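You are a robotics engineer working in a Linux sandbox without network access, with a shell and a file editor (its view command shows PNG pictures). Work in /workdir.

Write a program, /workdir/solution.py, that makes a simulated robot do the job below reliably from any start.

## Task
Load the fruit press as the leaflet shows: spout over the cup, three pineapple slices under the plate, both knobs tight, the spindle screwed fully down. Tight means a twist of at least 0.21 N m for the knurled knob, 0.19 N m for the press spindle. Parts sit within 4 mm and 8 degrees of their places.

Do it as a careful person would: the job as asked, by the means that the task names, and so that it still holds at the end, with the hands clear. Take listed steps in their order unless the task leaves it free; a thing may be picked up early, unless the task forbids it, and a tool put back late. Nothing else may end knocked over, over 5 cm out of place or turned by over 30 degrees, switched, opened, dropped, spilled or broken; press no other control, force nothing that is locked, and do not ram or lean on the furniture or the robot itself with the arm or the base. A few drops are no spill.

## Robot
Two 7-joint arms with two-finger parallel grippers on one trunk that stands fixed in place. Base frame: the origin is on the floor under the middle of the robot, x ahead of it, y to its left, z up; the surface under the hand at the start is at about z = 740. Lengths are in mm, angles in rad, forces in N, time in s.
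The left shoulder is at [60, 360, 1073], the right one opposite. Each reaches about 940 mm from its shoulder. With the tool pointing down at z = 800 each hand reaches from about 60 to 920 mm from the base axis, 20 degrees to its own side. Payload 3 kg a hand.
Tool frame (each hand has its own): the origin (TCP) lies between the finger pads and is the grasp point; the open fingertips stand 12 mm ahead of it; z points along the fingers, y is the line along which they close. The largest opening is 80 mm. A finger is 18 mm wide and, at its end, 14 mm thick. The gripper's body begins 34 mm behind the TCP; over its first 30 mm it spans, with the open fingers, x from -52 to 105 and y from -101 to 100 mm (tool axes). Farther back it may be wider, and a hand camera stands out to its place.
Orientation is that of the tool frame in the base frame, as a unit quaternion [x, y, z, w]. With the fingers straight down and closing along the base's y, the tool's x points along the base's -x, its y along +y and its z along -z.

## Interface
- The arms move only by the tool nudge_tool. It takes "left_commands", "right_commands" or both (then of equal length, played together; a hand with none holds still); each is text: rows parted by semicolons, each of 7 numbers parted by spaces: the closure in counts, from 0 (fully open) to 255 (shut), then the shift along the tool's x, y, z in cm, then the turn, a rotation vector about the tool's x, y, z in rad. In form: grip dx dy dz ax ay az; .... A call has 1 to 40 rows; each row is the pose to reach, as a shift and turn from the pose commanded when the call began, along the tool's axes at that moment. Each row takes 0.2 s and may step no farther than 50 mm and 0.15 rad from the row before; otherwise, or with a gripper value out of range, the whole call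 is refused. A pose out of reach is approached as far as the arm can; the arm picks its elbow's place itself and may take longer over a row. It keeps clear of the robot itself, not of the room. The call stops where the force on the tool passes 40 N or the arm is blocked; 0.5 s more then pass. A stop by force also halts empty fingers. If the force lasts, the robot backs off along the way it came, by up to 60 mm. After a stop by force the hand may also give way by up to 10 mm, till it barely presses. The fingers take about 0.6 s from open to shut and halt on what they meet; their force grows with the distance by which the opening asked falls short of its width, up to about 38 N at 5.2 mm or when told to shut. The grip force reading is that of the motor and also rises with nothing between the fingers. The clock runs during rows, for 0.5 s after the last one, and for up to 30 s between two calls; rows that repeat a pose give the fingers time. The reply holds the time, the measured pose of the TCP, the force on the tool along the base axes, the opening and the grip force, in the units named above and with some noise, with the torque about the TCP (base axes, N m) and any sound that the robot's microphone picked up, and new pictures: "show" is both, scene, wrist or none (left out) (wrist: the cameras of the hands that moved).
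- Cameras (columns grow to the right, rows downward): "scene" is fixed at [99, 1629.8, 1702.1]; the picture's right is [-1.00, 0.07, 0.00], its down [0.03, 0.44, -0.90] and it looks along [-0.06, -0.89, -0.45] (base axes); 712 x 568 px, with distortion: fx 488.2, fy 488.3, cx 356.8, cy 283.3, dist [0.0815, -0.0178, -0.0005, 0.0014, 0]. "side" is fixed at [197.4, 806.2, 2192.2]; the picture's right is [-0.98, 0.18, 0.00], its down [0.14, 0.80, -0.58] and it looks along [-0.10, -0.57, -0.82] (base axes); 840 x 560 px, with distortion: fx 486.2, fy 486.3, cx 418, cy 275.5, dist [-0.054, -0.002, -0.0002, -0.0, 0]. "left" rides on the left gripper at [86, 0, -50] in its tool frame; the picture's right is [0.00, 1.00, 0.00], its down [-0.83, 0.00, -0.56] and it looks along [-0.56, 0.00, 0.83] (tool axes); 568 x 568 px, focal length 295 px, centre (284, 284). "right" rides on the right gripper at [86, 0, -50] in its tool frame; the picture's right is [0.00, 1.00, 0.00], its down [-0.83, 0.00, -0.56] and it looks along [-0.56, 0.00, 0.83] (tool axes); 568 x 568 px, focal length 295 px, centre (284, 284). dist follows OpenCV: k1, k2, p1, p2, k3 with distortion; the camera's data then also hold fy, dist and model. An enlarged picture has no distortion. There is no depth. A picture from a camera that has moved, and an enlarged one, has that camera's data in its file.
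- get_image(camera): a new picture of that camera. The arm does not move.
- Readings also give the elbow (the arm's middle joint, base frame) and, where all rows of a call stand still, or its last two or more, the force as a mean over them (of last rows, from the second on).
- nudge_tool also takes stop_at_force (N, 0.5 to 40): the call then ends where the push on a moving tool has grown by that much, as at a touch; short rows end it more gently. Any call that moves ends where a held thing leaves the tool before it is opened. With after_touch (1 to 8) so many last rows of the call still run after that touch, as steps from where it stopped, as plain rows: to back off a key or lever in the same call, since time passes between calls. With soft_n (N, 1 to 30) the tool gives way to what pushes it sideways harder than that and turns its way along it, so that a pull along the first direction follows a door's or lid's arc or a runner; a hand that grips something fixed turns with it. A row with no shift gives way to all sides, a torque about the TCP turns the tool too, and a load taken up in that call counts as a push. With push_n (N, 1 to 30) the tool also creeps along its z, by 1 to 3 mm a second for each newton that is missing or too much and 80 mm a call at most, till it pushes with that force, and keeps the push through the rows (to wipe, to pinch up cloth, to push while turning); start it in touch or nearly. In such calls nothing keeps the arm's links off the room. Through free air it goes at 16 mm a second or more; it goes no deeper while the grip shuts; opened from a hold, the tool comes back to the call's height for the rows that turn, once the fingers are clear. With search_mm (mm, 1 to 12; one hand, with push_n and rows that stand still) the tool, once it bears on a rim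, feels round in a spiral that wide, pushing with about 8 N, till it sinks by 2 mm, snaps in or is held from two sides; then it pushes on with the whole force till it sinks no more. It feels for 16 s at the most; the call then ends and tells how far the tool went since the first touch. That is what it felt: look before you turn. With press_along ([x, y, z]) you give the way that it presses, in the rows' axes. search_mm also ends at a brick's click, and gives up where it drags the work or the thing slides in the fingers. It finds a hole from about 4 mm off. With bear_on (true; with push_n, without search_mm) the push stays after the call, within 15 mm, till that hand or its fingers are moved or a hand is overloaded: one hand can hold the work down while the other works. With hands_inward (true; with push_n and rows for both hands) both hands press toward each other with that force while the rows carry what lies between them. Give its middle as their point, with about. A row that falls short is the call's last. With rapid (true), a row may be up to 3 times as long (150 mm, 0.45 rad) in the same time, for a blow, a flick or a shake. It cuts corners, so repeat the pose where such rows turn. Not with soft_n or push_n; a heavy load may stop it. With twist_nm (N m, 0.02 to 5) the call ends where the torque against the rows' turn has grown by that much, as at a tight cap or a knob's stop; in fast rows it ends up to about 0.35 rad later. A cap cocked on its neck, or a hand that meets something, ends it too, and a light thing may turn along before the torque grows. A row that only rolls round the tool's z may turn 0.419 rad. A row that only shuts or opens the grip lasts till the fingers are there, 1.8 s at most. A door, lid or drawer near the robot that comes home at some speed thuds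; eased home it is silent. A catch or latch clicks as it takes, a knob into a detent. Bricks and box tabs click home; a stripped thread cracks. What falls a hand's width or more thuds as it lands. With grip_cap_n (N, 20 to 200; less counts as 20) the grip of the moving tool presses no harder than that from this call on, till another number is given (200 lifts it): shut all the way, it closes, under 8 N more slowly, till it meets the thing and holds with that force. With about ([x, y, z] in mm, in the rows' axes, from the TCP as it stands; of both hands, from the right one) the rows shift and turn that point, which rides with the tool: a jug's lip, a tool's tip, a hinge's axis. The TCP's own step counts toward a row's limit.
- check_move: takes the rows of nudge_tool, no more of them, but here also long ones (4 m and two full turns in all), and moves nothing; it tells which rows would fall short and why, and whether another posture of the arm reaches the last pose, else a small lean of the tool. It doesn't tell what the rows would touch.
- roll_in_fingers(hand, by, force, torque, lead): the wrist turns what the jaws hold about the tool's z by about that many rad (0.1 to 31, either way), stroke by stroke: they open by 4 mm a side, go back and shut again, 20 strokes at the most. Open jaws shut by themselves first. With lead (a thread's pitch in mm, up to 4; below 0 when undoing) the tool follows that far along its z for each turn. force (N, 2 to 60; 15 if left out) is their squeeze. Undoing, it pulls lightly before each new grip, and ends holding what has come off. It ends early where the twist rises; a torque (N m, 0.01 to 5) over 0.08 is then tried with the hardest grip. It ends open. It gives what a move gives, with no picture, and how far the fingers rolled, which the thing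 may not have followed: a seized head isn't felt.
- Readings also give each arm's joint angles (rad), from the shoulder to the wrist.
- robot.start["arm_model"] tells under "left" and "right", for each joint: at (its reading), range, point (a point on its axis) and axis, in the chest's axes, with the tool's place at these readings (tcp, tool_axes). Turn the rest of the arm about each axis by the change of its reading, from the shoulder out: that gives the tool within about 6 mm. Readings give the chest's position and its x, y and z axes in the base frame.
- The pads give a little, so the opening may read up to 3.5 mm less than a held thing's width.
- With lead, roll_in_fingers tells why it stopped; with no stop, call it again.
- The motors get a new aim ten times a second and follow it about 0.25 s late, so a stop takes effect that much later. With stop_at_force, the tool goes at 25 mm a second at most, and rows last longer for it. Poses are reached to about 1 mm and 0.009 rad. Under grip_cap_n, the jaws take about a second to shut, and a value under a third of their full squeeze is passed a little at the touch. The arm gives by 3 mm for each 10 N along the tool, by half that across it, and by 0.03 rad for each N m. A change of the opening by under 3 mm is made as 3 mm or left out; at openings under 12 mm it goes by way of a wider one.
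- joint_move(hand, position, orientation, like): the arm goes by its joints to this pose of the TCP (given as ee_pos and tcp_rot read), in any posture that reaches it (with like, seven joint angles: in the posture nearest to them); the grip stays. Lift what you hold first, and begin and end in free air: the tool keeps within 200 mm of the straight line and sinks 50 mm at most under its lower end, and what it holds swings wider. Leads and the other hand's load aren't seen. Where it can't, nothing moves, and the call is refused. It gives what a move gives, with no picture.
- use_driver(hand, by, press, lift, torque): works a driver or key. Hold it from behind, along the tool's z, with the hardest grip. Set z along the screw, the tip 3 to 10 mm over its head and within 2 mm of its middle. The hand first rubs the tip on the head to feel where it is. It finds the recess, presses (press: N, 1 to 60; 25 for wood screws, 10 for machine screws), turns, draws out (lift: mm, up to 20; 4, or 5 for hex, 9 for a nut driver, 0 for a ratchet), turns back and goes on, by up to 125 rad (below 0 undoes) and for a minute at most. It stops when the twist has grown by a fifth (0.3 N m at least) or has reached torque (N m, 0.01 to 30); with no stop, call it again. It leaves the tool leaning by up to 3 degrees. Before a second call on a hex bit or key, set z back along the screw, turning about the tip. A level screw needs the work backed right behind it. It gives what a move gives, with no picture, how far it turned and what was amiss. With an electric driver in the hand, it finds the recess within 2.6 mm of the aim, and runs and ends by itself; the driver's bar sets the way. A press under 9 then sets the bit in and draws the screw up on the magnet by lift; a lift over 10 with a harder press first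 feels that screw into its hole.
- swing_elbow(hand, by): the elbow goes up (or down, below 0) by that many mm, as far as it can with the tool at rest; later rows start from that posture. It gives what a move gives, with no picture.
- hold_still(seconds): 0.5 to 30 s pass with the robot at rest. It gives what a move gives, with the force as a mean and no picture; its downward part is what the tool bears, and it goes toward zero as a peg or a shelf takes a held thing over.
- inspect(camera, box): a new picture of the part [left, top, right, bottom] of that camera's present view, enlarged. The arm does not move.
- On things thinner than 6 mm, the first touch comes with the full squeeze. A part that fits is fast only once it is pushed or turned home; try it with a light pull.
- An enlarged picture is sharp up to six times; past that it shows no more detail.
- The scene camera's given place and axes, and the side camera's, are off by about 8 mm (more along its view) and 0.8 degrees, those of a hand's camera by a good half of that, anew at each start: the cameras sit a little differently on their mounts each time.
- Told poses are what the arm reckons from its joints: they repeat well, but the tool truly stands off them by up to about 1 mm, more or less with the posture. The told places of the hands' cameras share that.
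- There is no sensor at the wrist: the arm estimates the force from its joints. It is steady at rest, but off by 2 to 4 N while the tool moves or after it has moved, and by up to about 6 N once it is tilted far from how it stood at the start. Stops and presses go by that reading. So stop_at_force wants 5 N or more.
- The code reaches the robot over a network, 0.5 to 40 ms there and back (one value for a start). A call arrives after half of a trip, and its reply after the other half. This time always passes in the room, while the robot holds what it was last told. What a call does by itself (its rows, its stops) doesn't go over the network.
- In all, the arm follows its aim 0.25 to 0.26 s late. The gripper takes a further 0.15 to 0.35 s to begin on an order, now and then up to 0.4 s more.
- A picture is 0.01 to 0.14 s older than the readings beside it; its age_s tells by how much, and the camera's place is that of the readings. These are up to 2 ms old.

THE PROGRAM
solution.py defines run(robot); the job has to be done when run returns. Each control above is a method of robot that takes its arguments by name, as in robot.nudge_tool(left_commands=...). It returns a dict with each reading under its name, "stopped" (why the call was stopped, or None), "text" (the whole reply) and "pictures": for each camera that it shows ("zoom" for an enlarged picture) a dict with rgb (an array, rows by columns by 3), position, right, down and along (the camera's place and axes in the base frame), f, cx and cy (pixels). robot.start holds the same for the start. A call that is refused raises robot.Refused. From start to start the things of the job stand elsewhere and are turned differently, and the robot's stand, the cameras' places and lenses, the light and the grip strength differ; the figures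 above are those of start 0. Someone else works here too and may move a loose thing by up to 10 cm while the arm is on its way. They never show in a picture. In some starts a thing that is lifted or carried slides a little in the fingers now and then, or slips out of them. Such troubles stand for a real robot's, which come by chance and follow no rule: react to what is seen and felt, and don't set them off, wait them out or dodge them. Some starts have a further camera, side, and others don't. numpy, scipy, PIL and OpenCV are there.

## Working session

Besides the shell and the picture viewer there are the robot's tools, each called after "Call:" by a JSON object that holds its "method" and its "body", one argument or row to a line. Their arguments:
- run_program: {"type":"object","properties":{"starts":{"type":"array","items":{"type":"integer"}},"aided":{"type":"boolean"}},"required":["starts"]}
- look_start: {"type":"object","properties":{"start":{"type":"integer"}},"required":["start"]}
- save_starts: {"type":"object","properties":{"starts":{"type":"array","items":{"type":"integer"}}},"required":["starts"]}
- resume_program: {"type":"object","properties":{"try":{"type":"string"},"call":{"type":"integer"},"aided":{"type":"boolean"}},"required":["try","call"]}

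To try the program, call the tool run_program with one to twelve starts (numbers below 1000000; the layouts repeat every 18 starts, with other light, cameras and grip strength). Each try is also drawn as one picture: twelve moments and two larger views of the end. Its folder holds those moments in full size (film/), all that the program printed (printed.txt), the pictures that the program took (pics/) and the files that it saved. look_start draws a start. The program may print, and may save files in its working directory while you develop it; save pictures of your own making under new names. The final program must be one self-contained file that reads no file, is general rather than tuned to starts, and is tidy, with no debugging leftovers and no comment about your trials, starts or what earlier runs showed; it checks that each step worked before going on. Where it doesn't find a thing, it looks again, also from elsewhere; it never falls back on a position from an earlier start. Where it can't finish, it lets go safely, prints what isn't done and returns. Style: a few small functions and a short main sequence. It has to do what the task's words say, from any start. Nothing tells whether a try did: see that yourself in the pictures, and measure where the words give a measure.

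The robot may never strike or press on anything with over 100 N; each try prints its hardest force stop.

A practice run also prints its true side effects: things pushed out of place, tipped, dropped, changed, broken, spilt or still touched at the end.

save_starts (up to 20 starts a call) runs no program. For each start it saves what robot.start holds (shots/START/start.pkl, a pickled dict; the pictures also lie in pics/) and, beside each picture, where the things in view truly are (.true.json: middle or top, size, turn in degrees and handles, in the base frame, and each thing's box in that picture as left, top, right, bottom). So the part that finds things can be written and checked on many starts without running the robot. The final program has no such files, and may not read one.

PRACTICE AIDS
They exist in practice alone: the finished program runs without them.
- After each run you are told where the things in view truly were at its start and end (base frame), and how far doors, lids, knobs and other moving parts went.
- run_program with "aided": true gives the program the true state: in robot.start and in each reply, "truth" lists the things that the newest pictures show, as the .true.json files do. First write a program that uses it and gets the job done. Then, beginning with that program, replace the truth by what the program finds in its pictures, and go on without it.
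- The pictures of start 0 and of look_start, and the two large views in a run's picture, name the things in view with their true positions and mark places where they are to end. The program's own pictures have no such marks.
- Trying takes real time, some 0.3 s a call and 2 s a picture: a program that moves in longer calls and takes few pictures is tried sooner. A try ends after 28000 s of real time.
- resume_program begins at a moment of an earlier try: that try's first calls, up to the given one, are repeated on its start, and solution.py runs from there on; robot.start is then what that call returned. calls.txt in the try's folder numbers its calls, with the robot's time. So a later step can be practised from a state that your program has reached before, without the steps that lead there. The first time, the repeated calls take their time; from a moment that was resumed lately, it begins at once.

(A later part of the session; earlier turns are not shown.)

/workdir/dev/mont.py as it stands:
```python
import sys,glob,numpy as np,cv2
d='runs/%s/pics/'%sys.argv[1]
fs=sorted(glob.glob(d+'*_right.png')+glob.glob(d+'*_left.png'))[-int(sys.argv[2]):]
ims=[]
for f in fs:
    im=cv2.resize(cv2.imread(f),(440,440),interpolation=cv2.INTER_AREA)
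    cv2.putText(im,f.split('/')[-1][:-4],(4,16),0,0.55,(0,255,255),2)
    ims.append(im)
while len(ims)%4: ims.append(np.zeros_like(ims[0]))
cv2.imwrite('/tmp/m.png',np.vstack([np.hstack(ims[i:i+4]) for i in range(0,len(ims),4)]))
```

```bash
cd /workdir; cmp solution.py dev/final_052.py && echo same; tail -75 runs/053_start169/calls.txt | awk '{printf "%s:%s:%s ", $1,$2,substr($4,1,3)}'; python3 dev/mont.py 053_start169 8; cat dev/t34.py
```

```text
same
681:1332.4:nud 682:1332.4:get 683:1332.4:che 684:1335.0:nud 685:1335.0:get 686:1342.0:che 687:1345.5:nud 688:1345.5:get 689:1345.5:che 690:1348.2:nud 691:1348.2:get 692:1352.0:che 693:1360.0:nud 694:1360.0:get 695:1364.4:nud 696:1370.8:nud 697:1370.8:che 698:1372.5:nud 699:1372.5:get 700:1372.5:che 701:1376.1:nud 702:1376.1:get 703:1376.2:che 704:1381.4:nud 705:1381.4:get 706:1381.4:che 707:1384.6:nud 708:1384.6:get 709:1384.6:che 710:1387.8:nud 711:1387.8:get 712:1387.8:che 713:1392.1:nud 714:1392.1:get 715:1392.1:che 716:1397.5:nud 717:1397.5:get 718:1398.2:nud 719:1401.7:nud 720:1401.7:che 721:1403.5:nud 722:1403.5:get 723:1403.5:che 724:1407.1:nud 725:1407.1:get 726:1407.1:che 727:1412.5:nud 728:1412.5:get 729:1412.5:che 730:1415.9:nud 731:1415.9:get 732:1416.0:che 733:1419.4:nud 734:1419.4:get 735:1419.4:che 736:1423.8:nud 737:1423.8:get 738:1423.8:che 739:1429.5:nud 740:1429.5:get 741:1459.5:che 742:1465.6:nud 743:1465.6:get 744:1465.7:che 745:1468.5:nud 746:1468.5:get 747:1473.8:nud 748:1473.8:che 749:1479.9:nud 750:1479.9:get 751:1486.0:nud 752:1486.0:che 753:1493.6:nud 754:1493.6:get 755:1510.7:nud from rb import *
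import io,re
SEAT={CUP:shift(0,-92,12),PAN:shift(0,0,56),SLEEVE:shift(0,0,60),SLICE:shift(0,0,122),PLATE:shift(0,0,115),BAR:shift(0,0,152),SPINDLE:shift(0,0,151.5)}
for run in sys.argv[1:]:
    out=[]; kind=None; knobs=0
    for line in open(f'/workdir/runs/{run}/log.txt'):
        w=line.split()
        if w[2]=='INSTALL': kind=KINDS[w[3]]; knobs+=kind is KNOB
        if w[2]!='plan': continue
        pick,put=[np.array(x.split(),float) for x in re.findall(r'\[(.*?)\]',line)]
        b,V=rebuild(run,int(w[0])+4); t=min(b.all(kind),key=lambda t:norm(t.key-pick[:3]))
        direct=np.isfinite(b.all(FRAME)[0].entry(put[None,:3]+50*Z,-Z)[0]) and norm(put[:2]-b.all(FRAME)[0].key[:2])<110
        seat=SEAT.get(kind,shift(68*(-1 if knobs==1 else 1),0,173))
        s=io.StringIO()
        with contextlib.redirect_stdout(s): way=plan_seat(b,t,b.place(seat)) if direct else plan_aside(b,t)
        new=s.getvalue().strip().split('\n')[-1].split()
        if not way or abs(float(new[5])-float(w[5]))>.6 or new[7]!=w[7] or (kind is PAN and norm(put[3:5])>15):
            out.append('%s@%s %s: %s c%s r%s -> %s'%(kind.name,w[0],'seat' if direct else 'aside',w[3],w[5],w[7],'%s c%s r%s %s'%(new[3],new[5],new[7],' '.join(new[-9:-1]) if kind is PAN else '') if way else 'NONE'))
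    print(run,' | '.join(out),flush=True)
```

View /tmp/m.png

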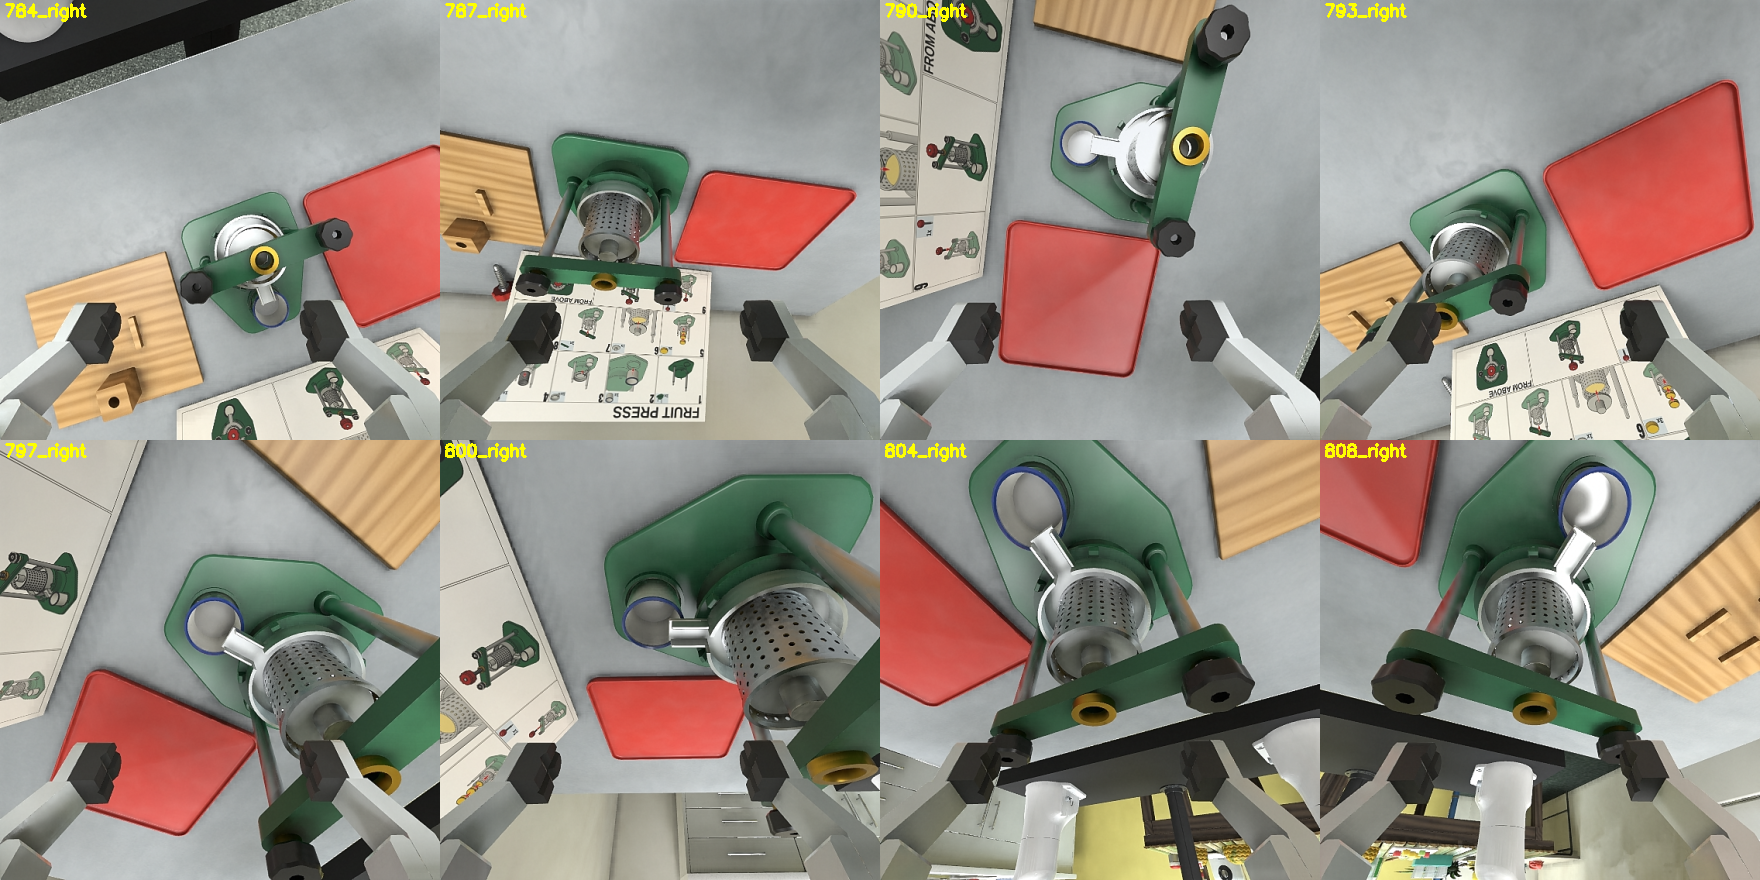

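```bash
cd /workdir && cmp solution.py dev/final_052.py && echo same && wc -l solution.py && ls
```

```text
same
1491 solution.py
build.sh
dev
pics
runs
shots
solution.py
src
start0
summ.py
```

```bash
cd /workdir && sed -n 1,520p solution.py
```

```text
"""Load the fruit press: cup, pan, sleeve, three slices, plate, crossbar, two knobs, spindle.

Lengths are in mm, poses are 4 x 4 matrices in the base frame. Every thing is modelled as a few
prisms, which serve both to fit it to the hand cameras' pictures and to keep the hands off it.
"""
import contextlib
import functools
import itertools
from typing import NamedTuple, Sequence

import cv2
import numpy as np
from scipy.optimize import least_squares
from scipy.spatial.transform import Rotation

X, Y, Z = np.eye(3)
DOWN = np.diag([-1., 1, -1, 1])             # fingers down, camera on the robot's side
CAMERA = np.array([86., 0, -50])            # the hand camera's nominal place in the tool frame


class Failed(Exception):
    """A step that can't be done."""


class Retry(Exception):
    """A step that went wrong and is worth another try."""


# ---------------------------------------------------------------- poses

def shift(*xyz):
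    T = np.eye(4)
    T[:3, 3] = np.hstack(xyz)
    return T


def turn(axis, degrees):
    T = np.eye(4)
    T[:3, :3] = Rotation.from_rotvec(np.multiply(axis, degrees), degrees=True).as_matrix()
    return T


def rotvec(T):
    return Rotation.from_matrix(T[:3, :3]).as_rotvec(degrees=True)


def carry(T, points):
    return points @ T[:3, :3].T + T[:3, 3]


def unit(v):
    return v / (norm(v, axis=-1, keepdims=True) + 1e-12)


def swing(a, b):
    """The smallest turn that takes direction a to direction b, as a rotation vector."""
    return unit(np.cross(a, b) + 1e-9 * X) * np.degrees(np.arccos(np.clip(a @ b, -1, 1)))


def tilt(T):
    return norm(swing(Z, T[:3, 2]))


def bearing(v):
    return np.degrees(np.arctan2(v[1], v[0]))


def at_height(T, z):
    return shift(0, 0, z - T[2, 3]) @ T


def level(T, point=np.zeros(3)):
    """The pose set upright by a turn about a point of its own."""
    pivot = carry(T, point)
    return shift(pivot) @ turn(swing(T[:3, 2], Z), 1) @ shift(-pivot) @ T


inv, norm = np.linalg.inv, np.linalg.norm


# ---------------------------------------------------------------- shapes

class Prism:
    """The hull of some circles (x, y, radius), from height low to high; flat ones are mere outlines."""

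    def __init__(self, low, high, *circles, bore=0):
        ring = np.exp(2j * np.pi * (np.arange(40) + .5) / 40)
        spots = np.concatenate([x + 1j * y + r * ring for x, y, r in circles])
        corners = spots[cv2.convexHull(np.float32(np.c_[spots.real, spots.imag]), returnPoints=False)[:, 0]]
        sides = np.roll(corners, -1) - corners
        self.low, self.high, self.circles, self.bore = low, high, circles, bore
        self.corners = np.c_[corners.real, corners.imag, 0 * sides.real]
        self.normals = np.r_[unit(np.c_[sides.imag, -sides.real, 0 * sides.real]), [Z, -Z]]
        self.limits = np.r_[(self.normals[:-2] * self.corners).sum(1), high, -low]
        run = np.r_[0, np.cumsum(abs(sides))]
        line = np.interp(np.linspace(0, run[-1], int(5 * run[-1] ** .5), False), run, np.r_[corners, corners[0]])
        ahead = (np.roll(line, -1) - np.roll(line, 1)) / 2
        rings = [(line, z) for z in {low, high}] + ([(bore * line / abs(line), high)] if bore else [])
        self.points = np.vstack([np.c_[ring.real, ring.imag, 0 * ring.real + z] for ring, z in rings])
        self.tangents = np.tile(np.c_[ahead.real, ahead.imag, 0 * line.real], (len(rings), 1))

    def placed(self, T):
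        """A copy at the upright pose T; only one that stays on the axis keeps its bore."""
        circles = [(*carry(T, np.array([x, y, 0]))[:2], r) for x, y, r in self.circles]
        return Prism(self.low + T[2, 3], self.high + T[2, 3], *circles, bore=self.bore * (norm(T[:2, 3]) < 5))

    def sides(self, eye):
        """Points on the two upright lines of the silhouette, each with its tangent."""
        facing = self.normals[:-2] @ eye > self.limits[:-2]
        heights, step = np.linspace(self.low, self.high, int(3 * (self.high - self.low) ** .5), False, True)
        points = (self.corners[facing != np.roll(facing, 1), None] + np.outer(heights + step / 2, Z)).reshape(-1, 3)
        return np.c_[points, 0 * points + step * Z]

    def entry(self, starts, ways, margin):
        """How far the rays run till they meet the prism, grown by the margin."""
        rate = ways @ self.normals.T + 1e-9
        t = (self.limits + margin - starts @ self.normals.T) / rate
        near, far = np.where(rate < 0, t, 0).max(1), np.where(rate > 0, t, np.inf).min(1)
        met = near < far
        if self.bore:
            met &= np.max([np.hypot(*(starts + d[:, None] * ways).T[:2]) for d in (near, far)], 0) > self.bore - margin
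        return np.where(met, near, np.inf)


def disc(low, high, radius, x=0, y=0, bore=0):
    return Prism(low, high, (x, y, radius), bore=bore)


def block(low, high, xs, ys, radius=.5):
    inner = lambda a, b: (min(a, b) + radius, max(a, b) - radius)
    return Prism(low, high, *[(x, y, radius) for x in inner(*xs) for y in inner(*ys)])


class Grip(NamedTuple):
    """Where the fingers shut (along that pose's y), on what width, how much higher they may, and from which
    sides. In a rough grip the thing may turn, so that the width that they find can't be foretold."""
    pose: np.ndarray
    width: float
    slack: float
    ways: Sequence = range(0, 180, 15)
    rough: bool = False

    @property
    def release(self):
        return min(self.width + (24 if self.rough else 7), 80)

    def holds(self, width, tolerance):
        return width > .7 if self.rough else abs(width - self.width) <= tolerance


class Kind:
    """A sort of thing. Its key point has the colour; `period` is the turn after which it looks the same
    (0: round). `rests` are the tilts at which it lies on a table and `releases` those at which to put it
    down there, the best first. It counts as seen from the score `least` on."""

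    def __init__(self, name, prisms, key=(0, 0, 0), colour=None, period=0, rests=(0,), releases=(), grips=(), least=.5):
        self.name, self.prisms, self.key, self.colour = name, prisms, np.array(key, float), colour
        self.period, self.rests, self.grips, self.least = period, rests, grips, least
        self.releases = releases or rests
        self.points = np.vstack([p.points for p in prisms])
        self.tangents = np.vstack([p.tangents for p in prisms])
        self.solids = [p for p in prisms if p.high > p.low]
        self.middle = (self.points.min(0) + self.points.max(0)) / 2
        self.size = norm(self.points - self.middle, axis=1).max()


class Thing:
    def __init__(self, kind, pose):
        self.kind, self.pose, self.score, self.grip, self.alarms = kind, pose, 0, None, 0

    @property
    def key(self):
        return carry(self.pose, self.kind.key)

    @property
    def points(self):
        return carry(self.pose, self.kind.points)

    def flipped(self, T, about):
        return Thing(self.kind, self.pose @ shift(about) @ T @ shift(-about))

    def settle(self):
        """Take a slight tilt for noise; a round thing gets its x axis along its tilt."""
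        if tilt(self.pose) > 95 and 180 not in self.kind.rests:         # its two ends are alike
            self.pose = self.flipped(turn(Y, 180), self.kind.middle).pose
        if tilt(self.pose) < (7 if self.kind is KNOB else 3):
            self.pose = level(self.pose, self.kind.key)
        if not self.kind.period:
            self.pose = shift(self.pose[:3, 3]) @ turn(Z, bearing(self.pose[:3, 2])) @ turn(Y, tilt(self.pose))

    def entry(self, starts, ways, margin=0):
        starts, ways = carry(inv(self.pose), starts), np.broadcast_to(ways @ self.pose[:3, :3], starts.shape)
        near = norm(np.cross(self.kind.middle - starts, ways), axis=1) < self.kind.size + 2 * abs(margin)
        out = np.full(len(starts), np.inf)
        if near.any():
            out[near] = np.min([p.entry(starts[near], ways[near], margin) for p in self.kind.solids], 0)
        return out


def entry(things, starts, ways, margin=0):
    return np.min([np.full(len(starts), np.inf)] + [t.entry(starts, ways, margin) for t in things], 0)


BOTH = (-1, 1)
BASE_CORNERS = (90.5, -29, 4), (78.3, 44.6, 16), (65, 58.5, 16), (34, -118, 16)
FRAME = Kind('frame', [
    Prism(0, 11, *[(s * x, y, r) for s in BOTH for x, y, r in BASE_CORNERS]),
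    disc(12, 51, 47), disc(51, 55.7, 58), disc(12, 17.7, 29.5, y=-92), disc(17.7, 17.7, 26.4, y=-92),
    *[block(56, 64.3, (50.5, 58.3), (-4.6, 4.6)).placed(turn(Z, a)) for a in (45, 135, 240, 300)],
    *[p for s in BOTH for p in (disc(12, 23, 10, 68 * s), disc(23, 152, 7, 68 * s), disc(152, 176.5, 4, 68 * s))]],
    (0, 0, 56), 'green', 360, least=.33)
TRAY = Kind('tray', [block(0, 4, (-128, 128), (-118, 118), 14), block(10, 10, (-130, 130), (-120, 120), 14)],
            (0, 0, 4), 'red', 180)
BOARD = Kind('board', [block(0, 10, (-120, 120), (-110, 110)), block(10, 50, (-21, 21), (53, 95), 2),
                       disc(50, 50, 7.8, y=74), *[block(10, 20, (s * 35, s * 45), (-24, 24)) for s in BOTH]],
             (0, -60, 10), 'wood', 360, least=.35)
CUP = Kind('cup', [disc(0, 38, 23.6), disc(38, 40.3, 26.3, bore=23.5)], (0, 0, 20),
           rests=(0, 87, 180), releases=(0, 15, 87),
           grips=[Grip(shift(36 * Z), 49.7, 8), Grip(shift(18 * Z), 47.5, 6)])
PAN = Kind('pan', [disc(0, 22, 50, bore=47), disc(0, 4, 47), disc(8, 8, 29), block(0, 12.5, (-10.6, 10.6), (-78, -49))],
           (0, 0, 11), period=360, rests=(0, 180), releases=(0, 30, 55),
           grips=[Grip(shift(0, -67, 14) @ turn(Z, 90), 21, 4, [0]), Grip(shift(0, -66, 4) @ turn(Z, 90), 21, 4, [0])])
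SLEEVE = Kind('sleeve', [disc(0, 70, 35.2, bore=32.2), disc(0, 0, 32.2)], (0, 0, 35),
              rests=(0, 90), releases=(0, 15, 90), grips=[Grip(shift(64 * Z), 70, 8)])
SLICE = Kind('slice', [disc(0, 16.5, 28.3), disc(16.6, 16.6, 7.3)], (0, 0, 16.5), 'yellow',
             grips=[Grip(shift(20 * Z), 54, 3)])
PLATE = Kind('plate', [disc(0, 4, 31), disc(5, 22, 11)], (0, 0, 4),
             rests=(0, 11, 138, 180), releases=(0, 30, 55, 138, 120, 180),
             grips=[Grip(shift(22 * Z), 21, 4), Grip(shift(2 * Z), 62, 5)])
BAR = Kind('crossbar', [Prism(0, 13.8, (70, 0, 14), (-76.7, 6.7, 7.3), (-76.7, -6.7, 7.3)),
                        disc(14, 19.8, 13.5, bore=9.1), *[disc(14, 14, 4.7, 68 * s) for s in BOTH]],
           (36, 0, 14), 'green', 360, rests=(0, 90, 180), releases=(0, 30, 55, 70),
           grips=[Grip(shift(14 * Z), 28, 5, [0]), *[Grip(shift(60 * s, 0, 7), 28, 5, [0]) for s in BOTH]])
KNOB = Kind('knob', [disc(0, 7, 9), disc(7, 17.2, 14.6), disc(18, 18, 4.1), disc(0, 0, 4.1)], (0, 0, 12.5), 'dark',
            rests=(0, 53, 90, 180), releases=(0, 20, 53, 73, 90, 110, 180), least=.45,
            grips=[Grip(shift(13 * Z), 29, 11)])
SPINDLE = Kind('spindle', [disc(0, 13, 5.7), disc(13, 62, 7), disc(62, 70, 11), disc(70, 87, 26), disc(88, 90, 7)],
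               (0, 0, 79), 'red', rests=(72, 65, 79, 180), least=.32,
               grips=[Grip(shift(79 * Z), 53, 9), Grip(shift(46 * Z), 14, 6), Grip(shift(36 * Z), 14, 6),
                      Grip(shift(25, 0, 78.5) @ turn(Y, 90) @ turn(Z, 90), 17.5, 3, range(120, 241, 15))])

BODY = Kind('gripper', [block(-60, -34, (-24, 24), (-101, 101)), block(-112, -60, (-32, 32), (-103, 103)),
                        block(-81, -45, (-52, -30), (-17, 17)), block(-82, -49, (75, 111), (-14, 14)),
                        block(-100, -68, (30, 80), (-8, 8)), block(-160, -118, (-35, 35), (-93, -40)),
                        disc(-280, -112, 50)])
WRIST = Kind('wrist', [disc(-65, 65, 70), Prism(-58, 58, (0, -45, 60), (0, 45, 60))])


@functools.cache
def hand(width):
    fingers = [block(low, high, (-x, x), (s * (width / 2 + inner), s * (width / 2 + outer))) for s in BOTH
               for low, high, x, inner, outer in ((-6, 12, 9, 0, 14), (-15, -6, 10, 5, 21), (-34, -15, 11, 12, 31))]
    return Kind('hand', fingers + [block(-45, -34, (-21, 21), (-100, 100))])


# ---------------------------------------------------------------- seeing

HUES = {'red': (0, 14, .4), 'wood': (31, 11, .25), 'yellow': (50, 12, .3), 'green': (135, 40, .12)}
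# How far a fit may shift a thing (mm) and turn it (degrees).
LYING, FLAT, FREE = (5, 5, .1, .1, .1, 5), (5, 5, 5, .1, .1, 5), (5, 5, 5, 8, 8, 8)
ANYHOW = range(0, 181, 15)                  # the tilts at which to look for a thing that has fallen


class View:
    """A hand camera's picture."""

    def __init__(self, arm, picture):
        self.arm, self.rgb, self.f = arm, picture['rgb'], picture['f']
        self.centre = np.array([picture['cx'], picture['cy']]) - .5
        self.told = shift(carry(arm.pose, CAMERA))
        axes = np.c_[picture['right'], picture['down'], picture['along']]
        self.told[:3, :3] = Rotation.from_matrix(axes).as_matrix()
        self.tool, self.width, self.cache = arm.pose, arm.width, {}
        self.held = {arm.load: Thing(arm.load.kind, arm.load.pose)} if arm.load else {}

    @property
    def pose(self):
        return self.told @ self.arm.mount

    def pixels(self, points):
        q = carry(inv(self.pose), points)
        return q[..., :2] / np.maximum(q[..., 2:], 1) * self.f + self.centre

    def scale(self, point):
        """Pixels to the mm at that point."""
        return self.f / max(carry(inv(self.pose), point)[2], 1)

    def shows(self, points, things=()):
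        if 'clear' not in self.cache:
            self.cache['clear'] = np.full(self.rgb.shape[:2], 255, np.uint8)
            for prism in hand(round(self.width)).solids:
                outline = cv2.convexHull(np.int32(self.pixels(carry(self.tool, prism.points))))
                cv2.fillConvexPoly(self.cache['clear'], outline, 0)
        seen = sample(self.cache['clear'], self.pixels(points))[:, 0] > 252
        things, ways = [self.held.get(t, t) for t in things], self.pose[:3, 3] - points[seen]
        seen[seen] = entry(things, points[seen], unit(ways), -.4) > norm(ways, axis=1)
        return seen

    def edges(self, thing, others, most=2000):
        """Some of the thing's visible edge points, the edges' normals in the picture, and their lengths."""
        kind, eye = thing.kind, carry(inv(thing.pose), self.pose[:3, 3])
        rows = np.vstack([np.c_[kind.points, kind.tangents], *[p.sides(eye) for p in kind.solids]])
        rows = rows[::len(rows) // most + 1]
        points, tangents = carry(thing.pose, rows[:, :3]), rows[:, 3:] @ thing.pose[:3, :3].T
        seen = self.shows(points, [thing, *others])
        along = self.pixels(points[seen] + tangents[seen]) - self.pixels(points[seen])
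        return points[seen], unit(along)[:, ::-1] * [1, -1], norm(along, axis=1)

    def field(self, blur, points):
        """Strength of the edges at these points by direction (as doubled angles), up to 1, at that blur in pixels."""
        grade = max(round(2 * np.log2(blur)), 0)
        if grade not in self.cache:
            blur = 2 ** (grade / 2)
            image = cv2.GaussianBlur(np.sqrt(np.float32(self.rgb) + 10), (0, 0), .8 * blur)
            gx, gy = (cv2.Sobel(image, -1, *d, ksize=1) * blur for d in ((1, 0), (0, 1)))
            xx, yy, xy = (gx * gx).sum(2), (gy * gy).sum(2), (gx * gy).sum(2)
            floor = .03 + 2 * np.median((xx + yy)[::4, ::4])
            self.cache[grade] = np.int16(1e4 * np.dstack([xx - yy, 2 * xy]) / (xx + yy + floor)[..., None])
        return sample(self.cache[grade], self.pixels(points)) / np.float32(1e4)

    def mask(self, colour):
        flat = self.rgb[::4, ::4].reshape(-1, 3) + 1.
        grey = np.median(flat[np.ptp(flat, axis=1) <= .25 * flat.max(1)], 0)
        image = cv2.GaussianBlur(np.float32(self.rgb) / np.float32(grey), (0, 0), 1)
        hue, depth, light = cv2.split(cv2.cvtColor(image, cv2.COLOR_RGB2HSV))
        if colour == 'dark':
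            return np.float32((light < .7) & (depth < .4))
        middle, spread, least = HUES[colour]
        return np.float32((abs((hue - middle + 180) % 360 - 180) < spread) & (depth > least))


def sample(image, pixels):
    flat = np.float32(pixels).reshape(-1, 1, 2)
    parts = [cv2.remap(image, flat[i:i + 30000], None, cv2.INTER_LINEAR) for i in range(0, len(flat), 30000)]
    return np.vstack(parts).reshape(*pixels.shape[:-1], -1)


def support(thing, views, others, offsets=np.zeros((1, 3)), blur=.6, most=2000):
    """The length of the thing's edges that the pictures bear out, for each offset of it, and the length in view."""
    borne, length = np.zeros(len(offsets)), thing.kind.size * min(most / len(thing.kind.points), 1)
    for view in views:
        points, normals, lengths = view.edges(thing, others, most)
        if len(points):
            scale, (nx, ny) = view.scale(thing.key), normals.T
            found = view.field(blur * scale, points + offsets[:, None])
            borne += (found[..., 0] * (nx * nx - ny * ny) + found[..., 1] * 2 * nx * ny) @ lengths / scale
            length += lengths.sum() / scale
    return borne, length


def scores(*arguments):
    return np.divide(*support(*arguments))


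def evidence(thing, views, others, table, blur=.6, power=1):
    """The score beyond chance, times a power of the length in view. It counts against a pose that it reaches
    into the table or another thing, and a little that the thing doesn't rest at that tilt by itself."""
    (borne,), length = support(thing, views, others, blur=blur)
    points = thing.points[::3]
    sunk = np.mean((points[:, 2] < table - 6) | (entry(others, points, Z, -4) <= 0))
    odd = np.clip(abs(np.subtract(thing.kind.rests, tilt(thing.pose))).min() - 3, 0, 6)
    return (borne / length - .7 * thing.kind.least - 1.5 * sunk - .025 * odd) * length ** power


def edge_rows(view, thing, others, reach):
    """For each edge point: how it moves with the thing, how far off the picture has it, and how clearly."""
    points, normals, _ = view.edges(thing, others)
    if not len(points):
        return np.zeros((0, 8))
    scale = view.scale(thing.key)
    reach, blur = max(reach * scale, 1.5), max(reach * scale / 4, .7)
    steps = np.linspace(-reach, reach, 17)
    spots = view.pixels(points)[:, None] + steps[:, None] * normals[:, None]
    image = cv2.GaussianBlur(np.float32(view.rgb) ** .75, (0, 0), blur)
    half = blur * .7 * normals[:, None]
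    slope = norm(sample(image, spots + half) - sample(image, spots - half), axis=2)
    left, mid, right = slope[:, :-2], slope[:, 1:-1], slope[:, 2:]
    merit = ((mid >= left) & (mid > right)) * mid / (mid + 4) * np.exp(-(steps[1:-1] / reach) ** 2)
    best = np.arange(len(points)), merit.argmax(1)
    between = ((left - right) / np.minimum(left + right - 2 * mid, -1e-6))[best].clip(-1, 1) * reach / 16
    moves = np.stack([((view.pixels(points + d) - view.pixels(points)) * normals).sum(1) for d in np.eye(3)], 1)
    turns = np.radians(np.cross(points - thing.key, moves))
    weight = merit[best] / max(1, .4 * scale) ** 2
    off = steps[1:-1][best[1]] + between
    return np.c_[moves, turns, off, weight / (1 + (2.5 * off / reach) ** 2)]


def fit(thing, views, others, loose=FREE, reaches=(3, 2, 1.4, 1, 1), around=0, axes=np.eye(3)):
    """Move the thing onto its edges in the pictures, after trying places that far around; gives its score."""
    others = [t for t in others if t is not thing]
    if around:
        offsets = grid(np.zeros(3), around, max(around / 10, 1))
        values = scores(thing, views, others, offsets, max(around / 14, .7), 300) - .07 * norm(offsets, axis=1) / around
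        thing.pose = shift(offsets[values.argmax()]) @ thing.pose
    axes = np.kron(np.eye(2), axes)
    moved, stiff = np.zeros(6), axes * 4 / np.square(loose) @ axes.T
    for reach in reaches:
        rows = np.vstack([np.zeros(8)] + [edge_rows(view, thing, others, reach) for view in views])
        J, off, weight = rows[:, :6], rows[:, 6], rows[:, 7]
        step = np.linalg.solve(J.T * weight @ J + stiff, J.T * weight @ off - stiff @ moved)
        thing.pose = shift(thing.key + step[:3]) @ turn(step[3:], 1) @ shift(-thing.key) @ thing.pose
        moved += step
    thing.score = scores(thing, views, others)[0]
    return thing.score


def grid(middle, reach, step):
    xs, ys = (np.arange(-(r // step), r // step + 1) * step for r in np.broadcast_to(reach, 2))
    return middle + np.stack(np.meshgrid(xs, ys, [0.]), -1).reshape(-1, 3)


def nearest(views, point, count=4):
    return sorted((v for v in views if v.shows(point[None])[0]), key=lambda v: -v.scale(point))[:count]


def coloured(views, points, kind):
    """Whether the pictures show the kind's colour round these points."""
    votes, seen = np.zeros((2, len(points)))
    for view in views:
        if kind not in view.cache:
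            size = int(min(kind.size / 2, 25) * view.f / max(view.pose[2, 3] - points[:, 2].min(), 50)) + 1
            view.cache[kind] = cv2.blur(view.mask(kind.colour), (size, size))
        shown = view.shows(points)
        votes += shown * sample(view.cache[kind], view.pixels(points))[:, 0]
        seen += shown
    return votes > np.maximum(.3 * seen, min(len(views) / 3, 1))


def attitudes(kind, leans):
    """Poses, with the key point at the origin, that cover all the ways in which a thing may lie at these tilts."""
    for lean, spin in itertools.product(leans, (0, 90) if kind is BAR else [0]):
        spread = 1.2 * kind.period if kind.period and kind is not PAN else 360 * np.sin(np.radians(lean))
        for heading in np.linspace(0, kind.period or 360, max(round(spread / (20 if kind is KNOB else 12)), 1), False):
            if lean % 180 or not spin:
                yield turn(Z, heading) @ turn(Y, lean) @ turn(Z, spin) @ shift(-kind.key)


def guesses(kind, views, others, middle, reach, step, leans):
    """The best poses, with their scores, on each patch of a grid of spots; the thing rests on what is under it."""
    pad = int(2 * kind.size / step) + 1
    spots = grid(middle, np.add(reach, pad * step), step)
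    shape = -1, (spots[:, 1] == spots[0, 1]).sum()
    ground = np.float32(1001 - entry(others, spots + 1000 * Z, -Z, -1)).clip(0).reshape(shape)
    spots = spots.reshape(*shape, 3)[pad:-pad, pad:-pad].reshape(-1, 3)
    rows, columns = np.subtract(ground.shape, 2 * pad)
    on_part = np.isfinite(entry([t for t in others if t.kind.grips and leans is not ANYHOW], spots, Z))
    highest = np.where(np.isfinite(entry([t for t in others if t.kind is FRAME], spots, Z)), 200, 22 - 99 * on_part)
    patches = np.unique(spots[:, :2] // (40 * step), axis=0, return_inverse=True)[1]
    for pose in attitudes(kind, leans):
        points = carry(pose, kind.points)
        cells = np.int32(np.round(points[:, :2] / step)) + pad
        heights = functools.reduce(np.maximum, (ground[j:j + rows, i:i + columns] - np.float32(z)
                                                for (i, j), z in zip(cells, points[:, 2]))).ravel()
        keys, likely = spots + np.outer(heights, Z), heights + points[:, 2].min() < highest
        if kind.colour:
            likely &= coloured(views, keys, kind)
        for patch in np.unique(patches[likely]):
            here = keys[likely & (patches == patch)]
            centre = np.median(here, 0)
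            model = Thing(kind, shift(centre) @ pose)
            values = scores(model, nearest(views, centre), [], here - centre, .7 * step, 100)
            for _ in range(3):
                best = values.argmax()
                yield values[best], Thing(kind, shift(here[best]) @ pose)
                values[norm(here - here[best], axis=1) < kind.size] = -1


def home_in(thing, views, others, step, turns):
    """Shift and turn a rough guess, in ever finer steps, to where it scores best."""
    for fineness in (1, 2, 4):
        offsets, blur = grid(np.zeros(3), step / fineness, step / fineness / 2), max(step / fineness / 2, 1)
        poses = [shift(thing.key) @ turn(Z, a) @ shift(-thing.key) @ thing.pose for a in turns]
        values = np.array([scores(Thing(thing.kind, T), views, others, offsets, blur, 150) for T in poses])
        best, offset = np.unravel_index(values.argmax(), values.shape)
        thing.pose, turns = shift(offsets[offset]) @ poses[best], np.array([-2.5, 0, 2.5]) / fineness


def refine(thing, views, others, table, fallen=True):
    """The best of a match and the twins that look much like it; one that has fallen may lie on any side."""
    kind, flips = thing.kind, [np.eye(4)]
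    if kind is BAR:
        flips = [turn(X, roll) for roll in range(0, 360 if fallen else 1, 90)]
    elif fallen and 180 in kind.rests:
        flips.append(turn(Y, 180))
    twins = [thing.flipped(T, kind.middle if kind is BAR else kind.key) for T in flips]
    for twin in twins:
        for reaches in [(4, 3, 2, 2, 1.5), (3, 2, 1.4), (1.4, 1)][0 if fallen else 2:]:
            fit(twin, views, others, FREE, reaches)
    best = max(twins, key=lambda t: evidence(t, views, others, table))
    if kind is PAN:
        spins = [Thing(PAN, best.pose @ turn(Z, spin)) for spin in range(0, 360, 3)]
        best = max(spins, key=lambda t: evidence(t, views, others, table, 1.2))
        fit(best, views, others)
    if kind is BAR:                             # one end is rounder than the other
        ends = [best.flipped(turn(Z, spin), kind.middle) for spin in (0, 180)]
        best = max(ends, key=lambda t: fit(t, views, others, FREE, (1.4, 1)))
    return best


def search(kind, views, others, middle, reach, leans, count=1):
    """The best matches for a kind of thing that lies at one of these tilts, within reach of a place on the table."""
    step, table = np.clip(kind.size / 12, 2.5, 9), middle[2]
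    close = lambda t: nearest(views, t.key, 5)
    ranked = lambda things: sorted(things, key=lambda t: -evidence(t, close(t), others, table, power=.5))
    found = guesses(kind, views, others, middle, reach, step, leans)
    found, tried, chosen = [thing for _, thing in sorted(found, key=lambda f: -f[0])], [], []
    while found and len(tried) < 3 * (1 + count + len(leans)):
        thing = found[0]
        found = [t for t in found if norm(t.key - thing.key) > kind.size / 2 or angle(t, thing) > 30]
        home_in(thing, close(thing), others, step, (-5, 0, 5))
        fit(thing, close(thing), others, FREE, (4, 3, 2, 2, 1.5, 1))
        tried.append(thing)
    short_list = ranked(tried)[:3 * count + len(leans) // 3]
    for thing in ranked(refine(t, close(t), others, table, leans is ANYHOW) for t in short_list):
        if all(norm(thing.key - t.key) > (kind.size if t in chosen else 12) for t in chosen + others if t.kind is kind):
            chosen.append(thing)
    return chosen[:count]


def angle(a, b):
```

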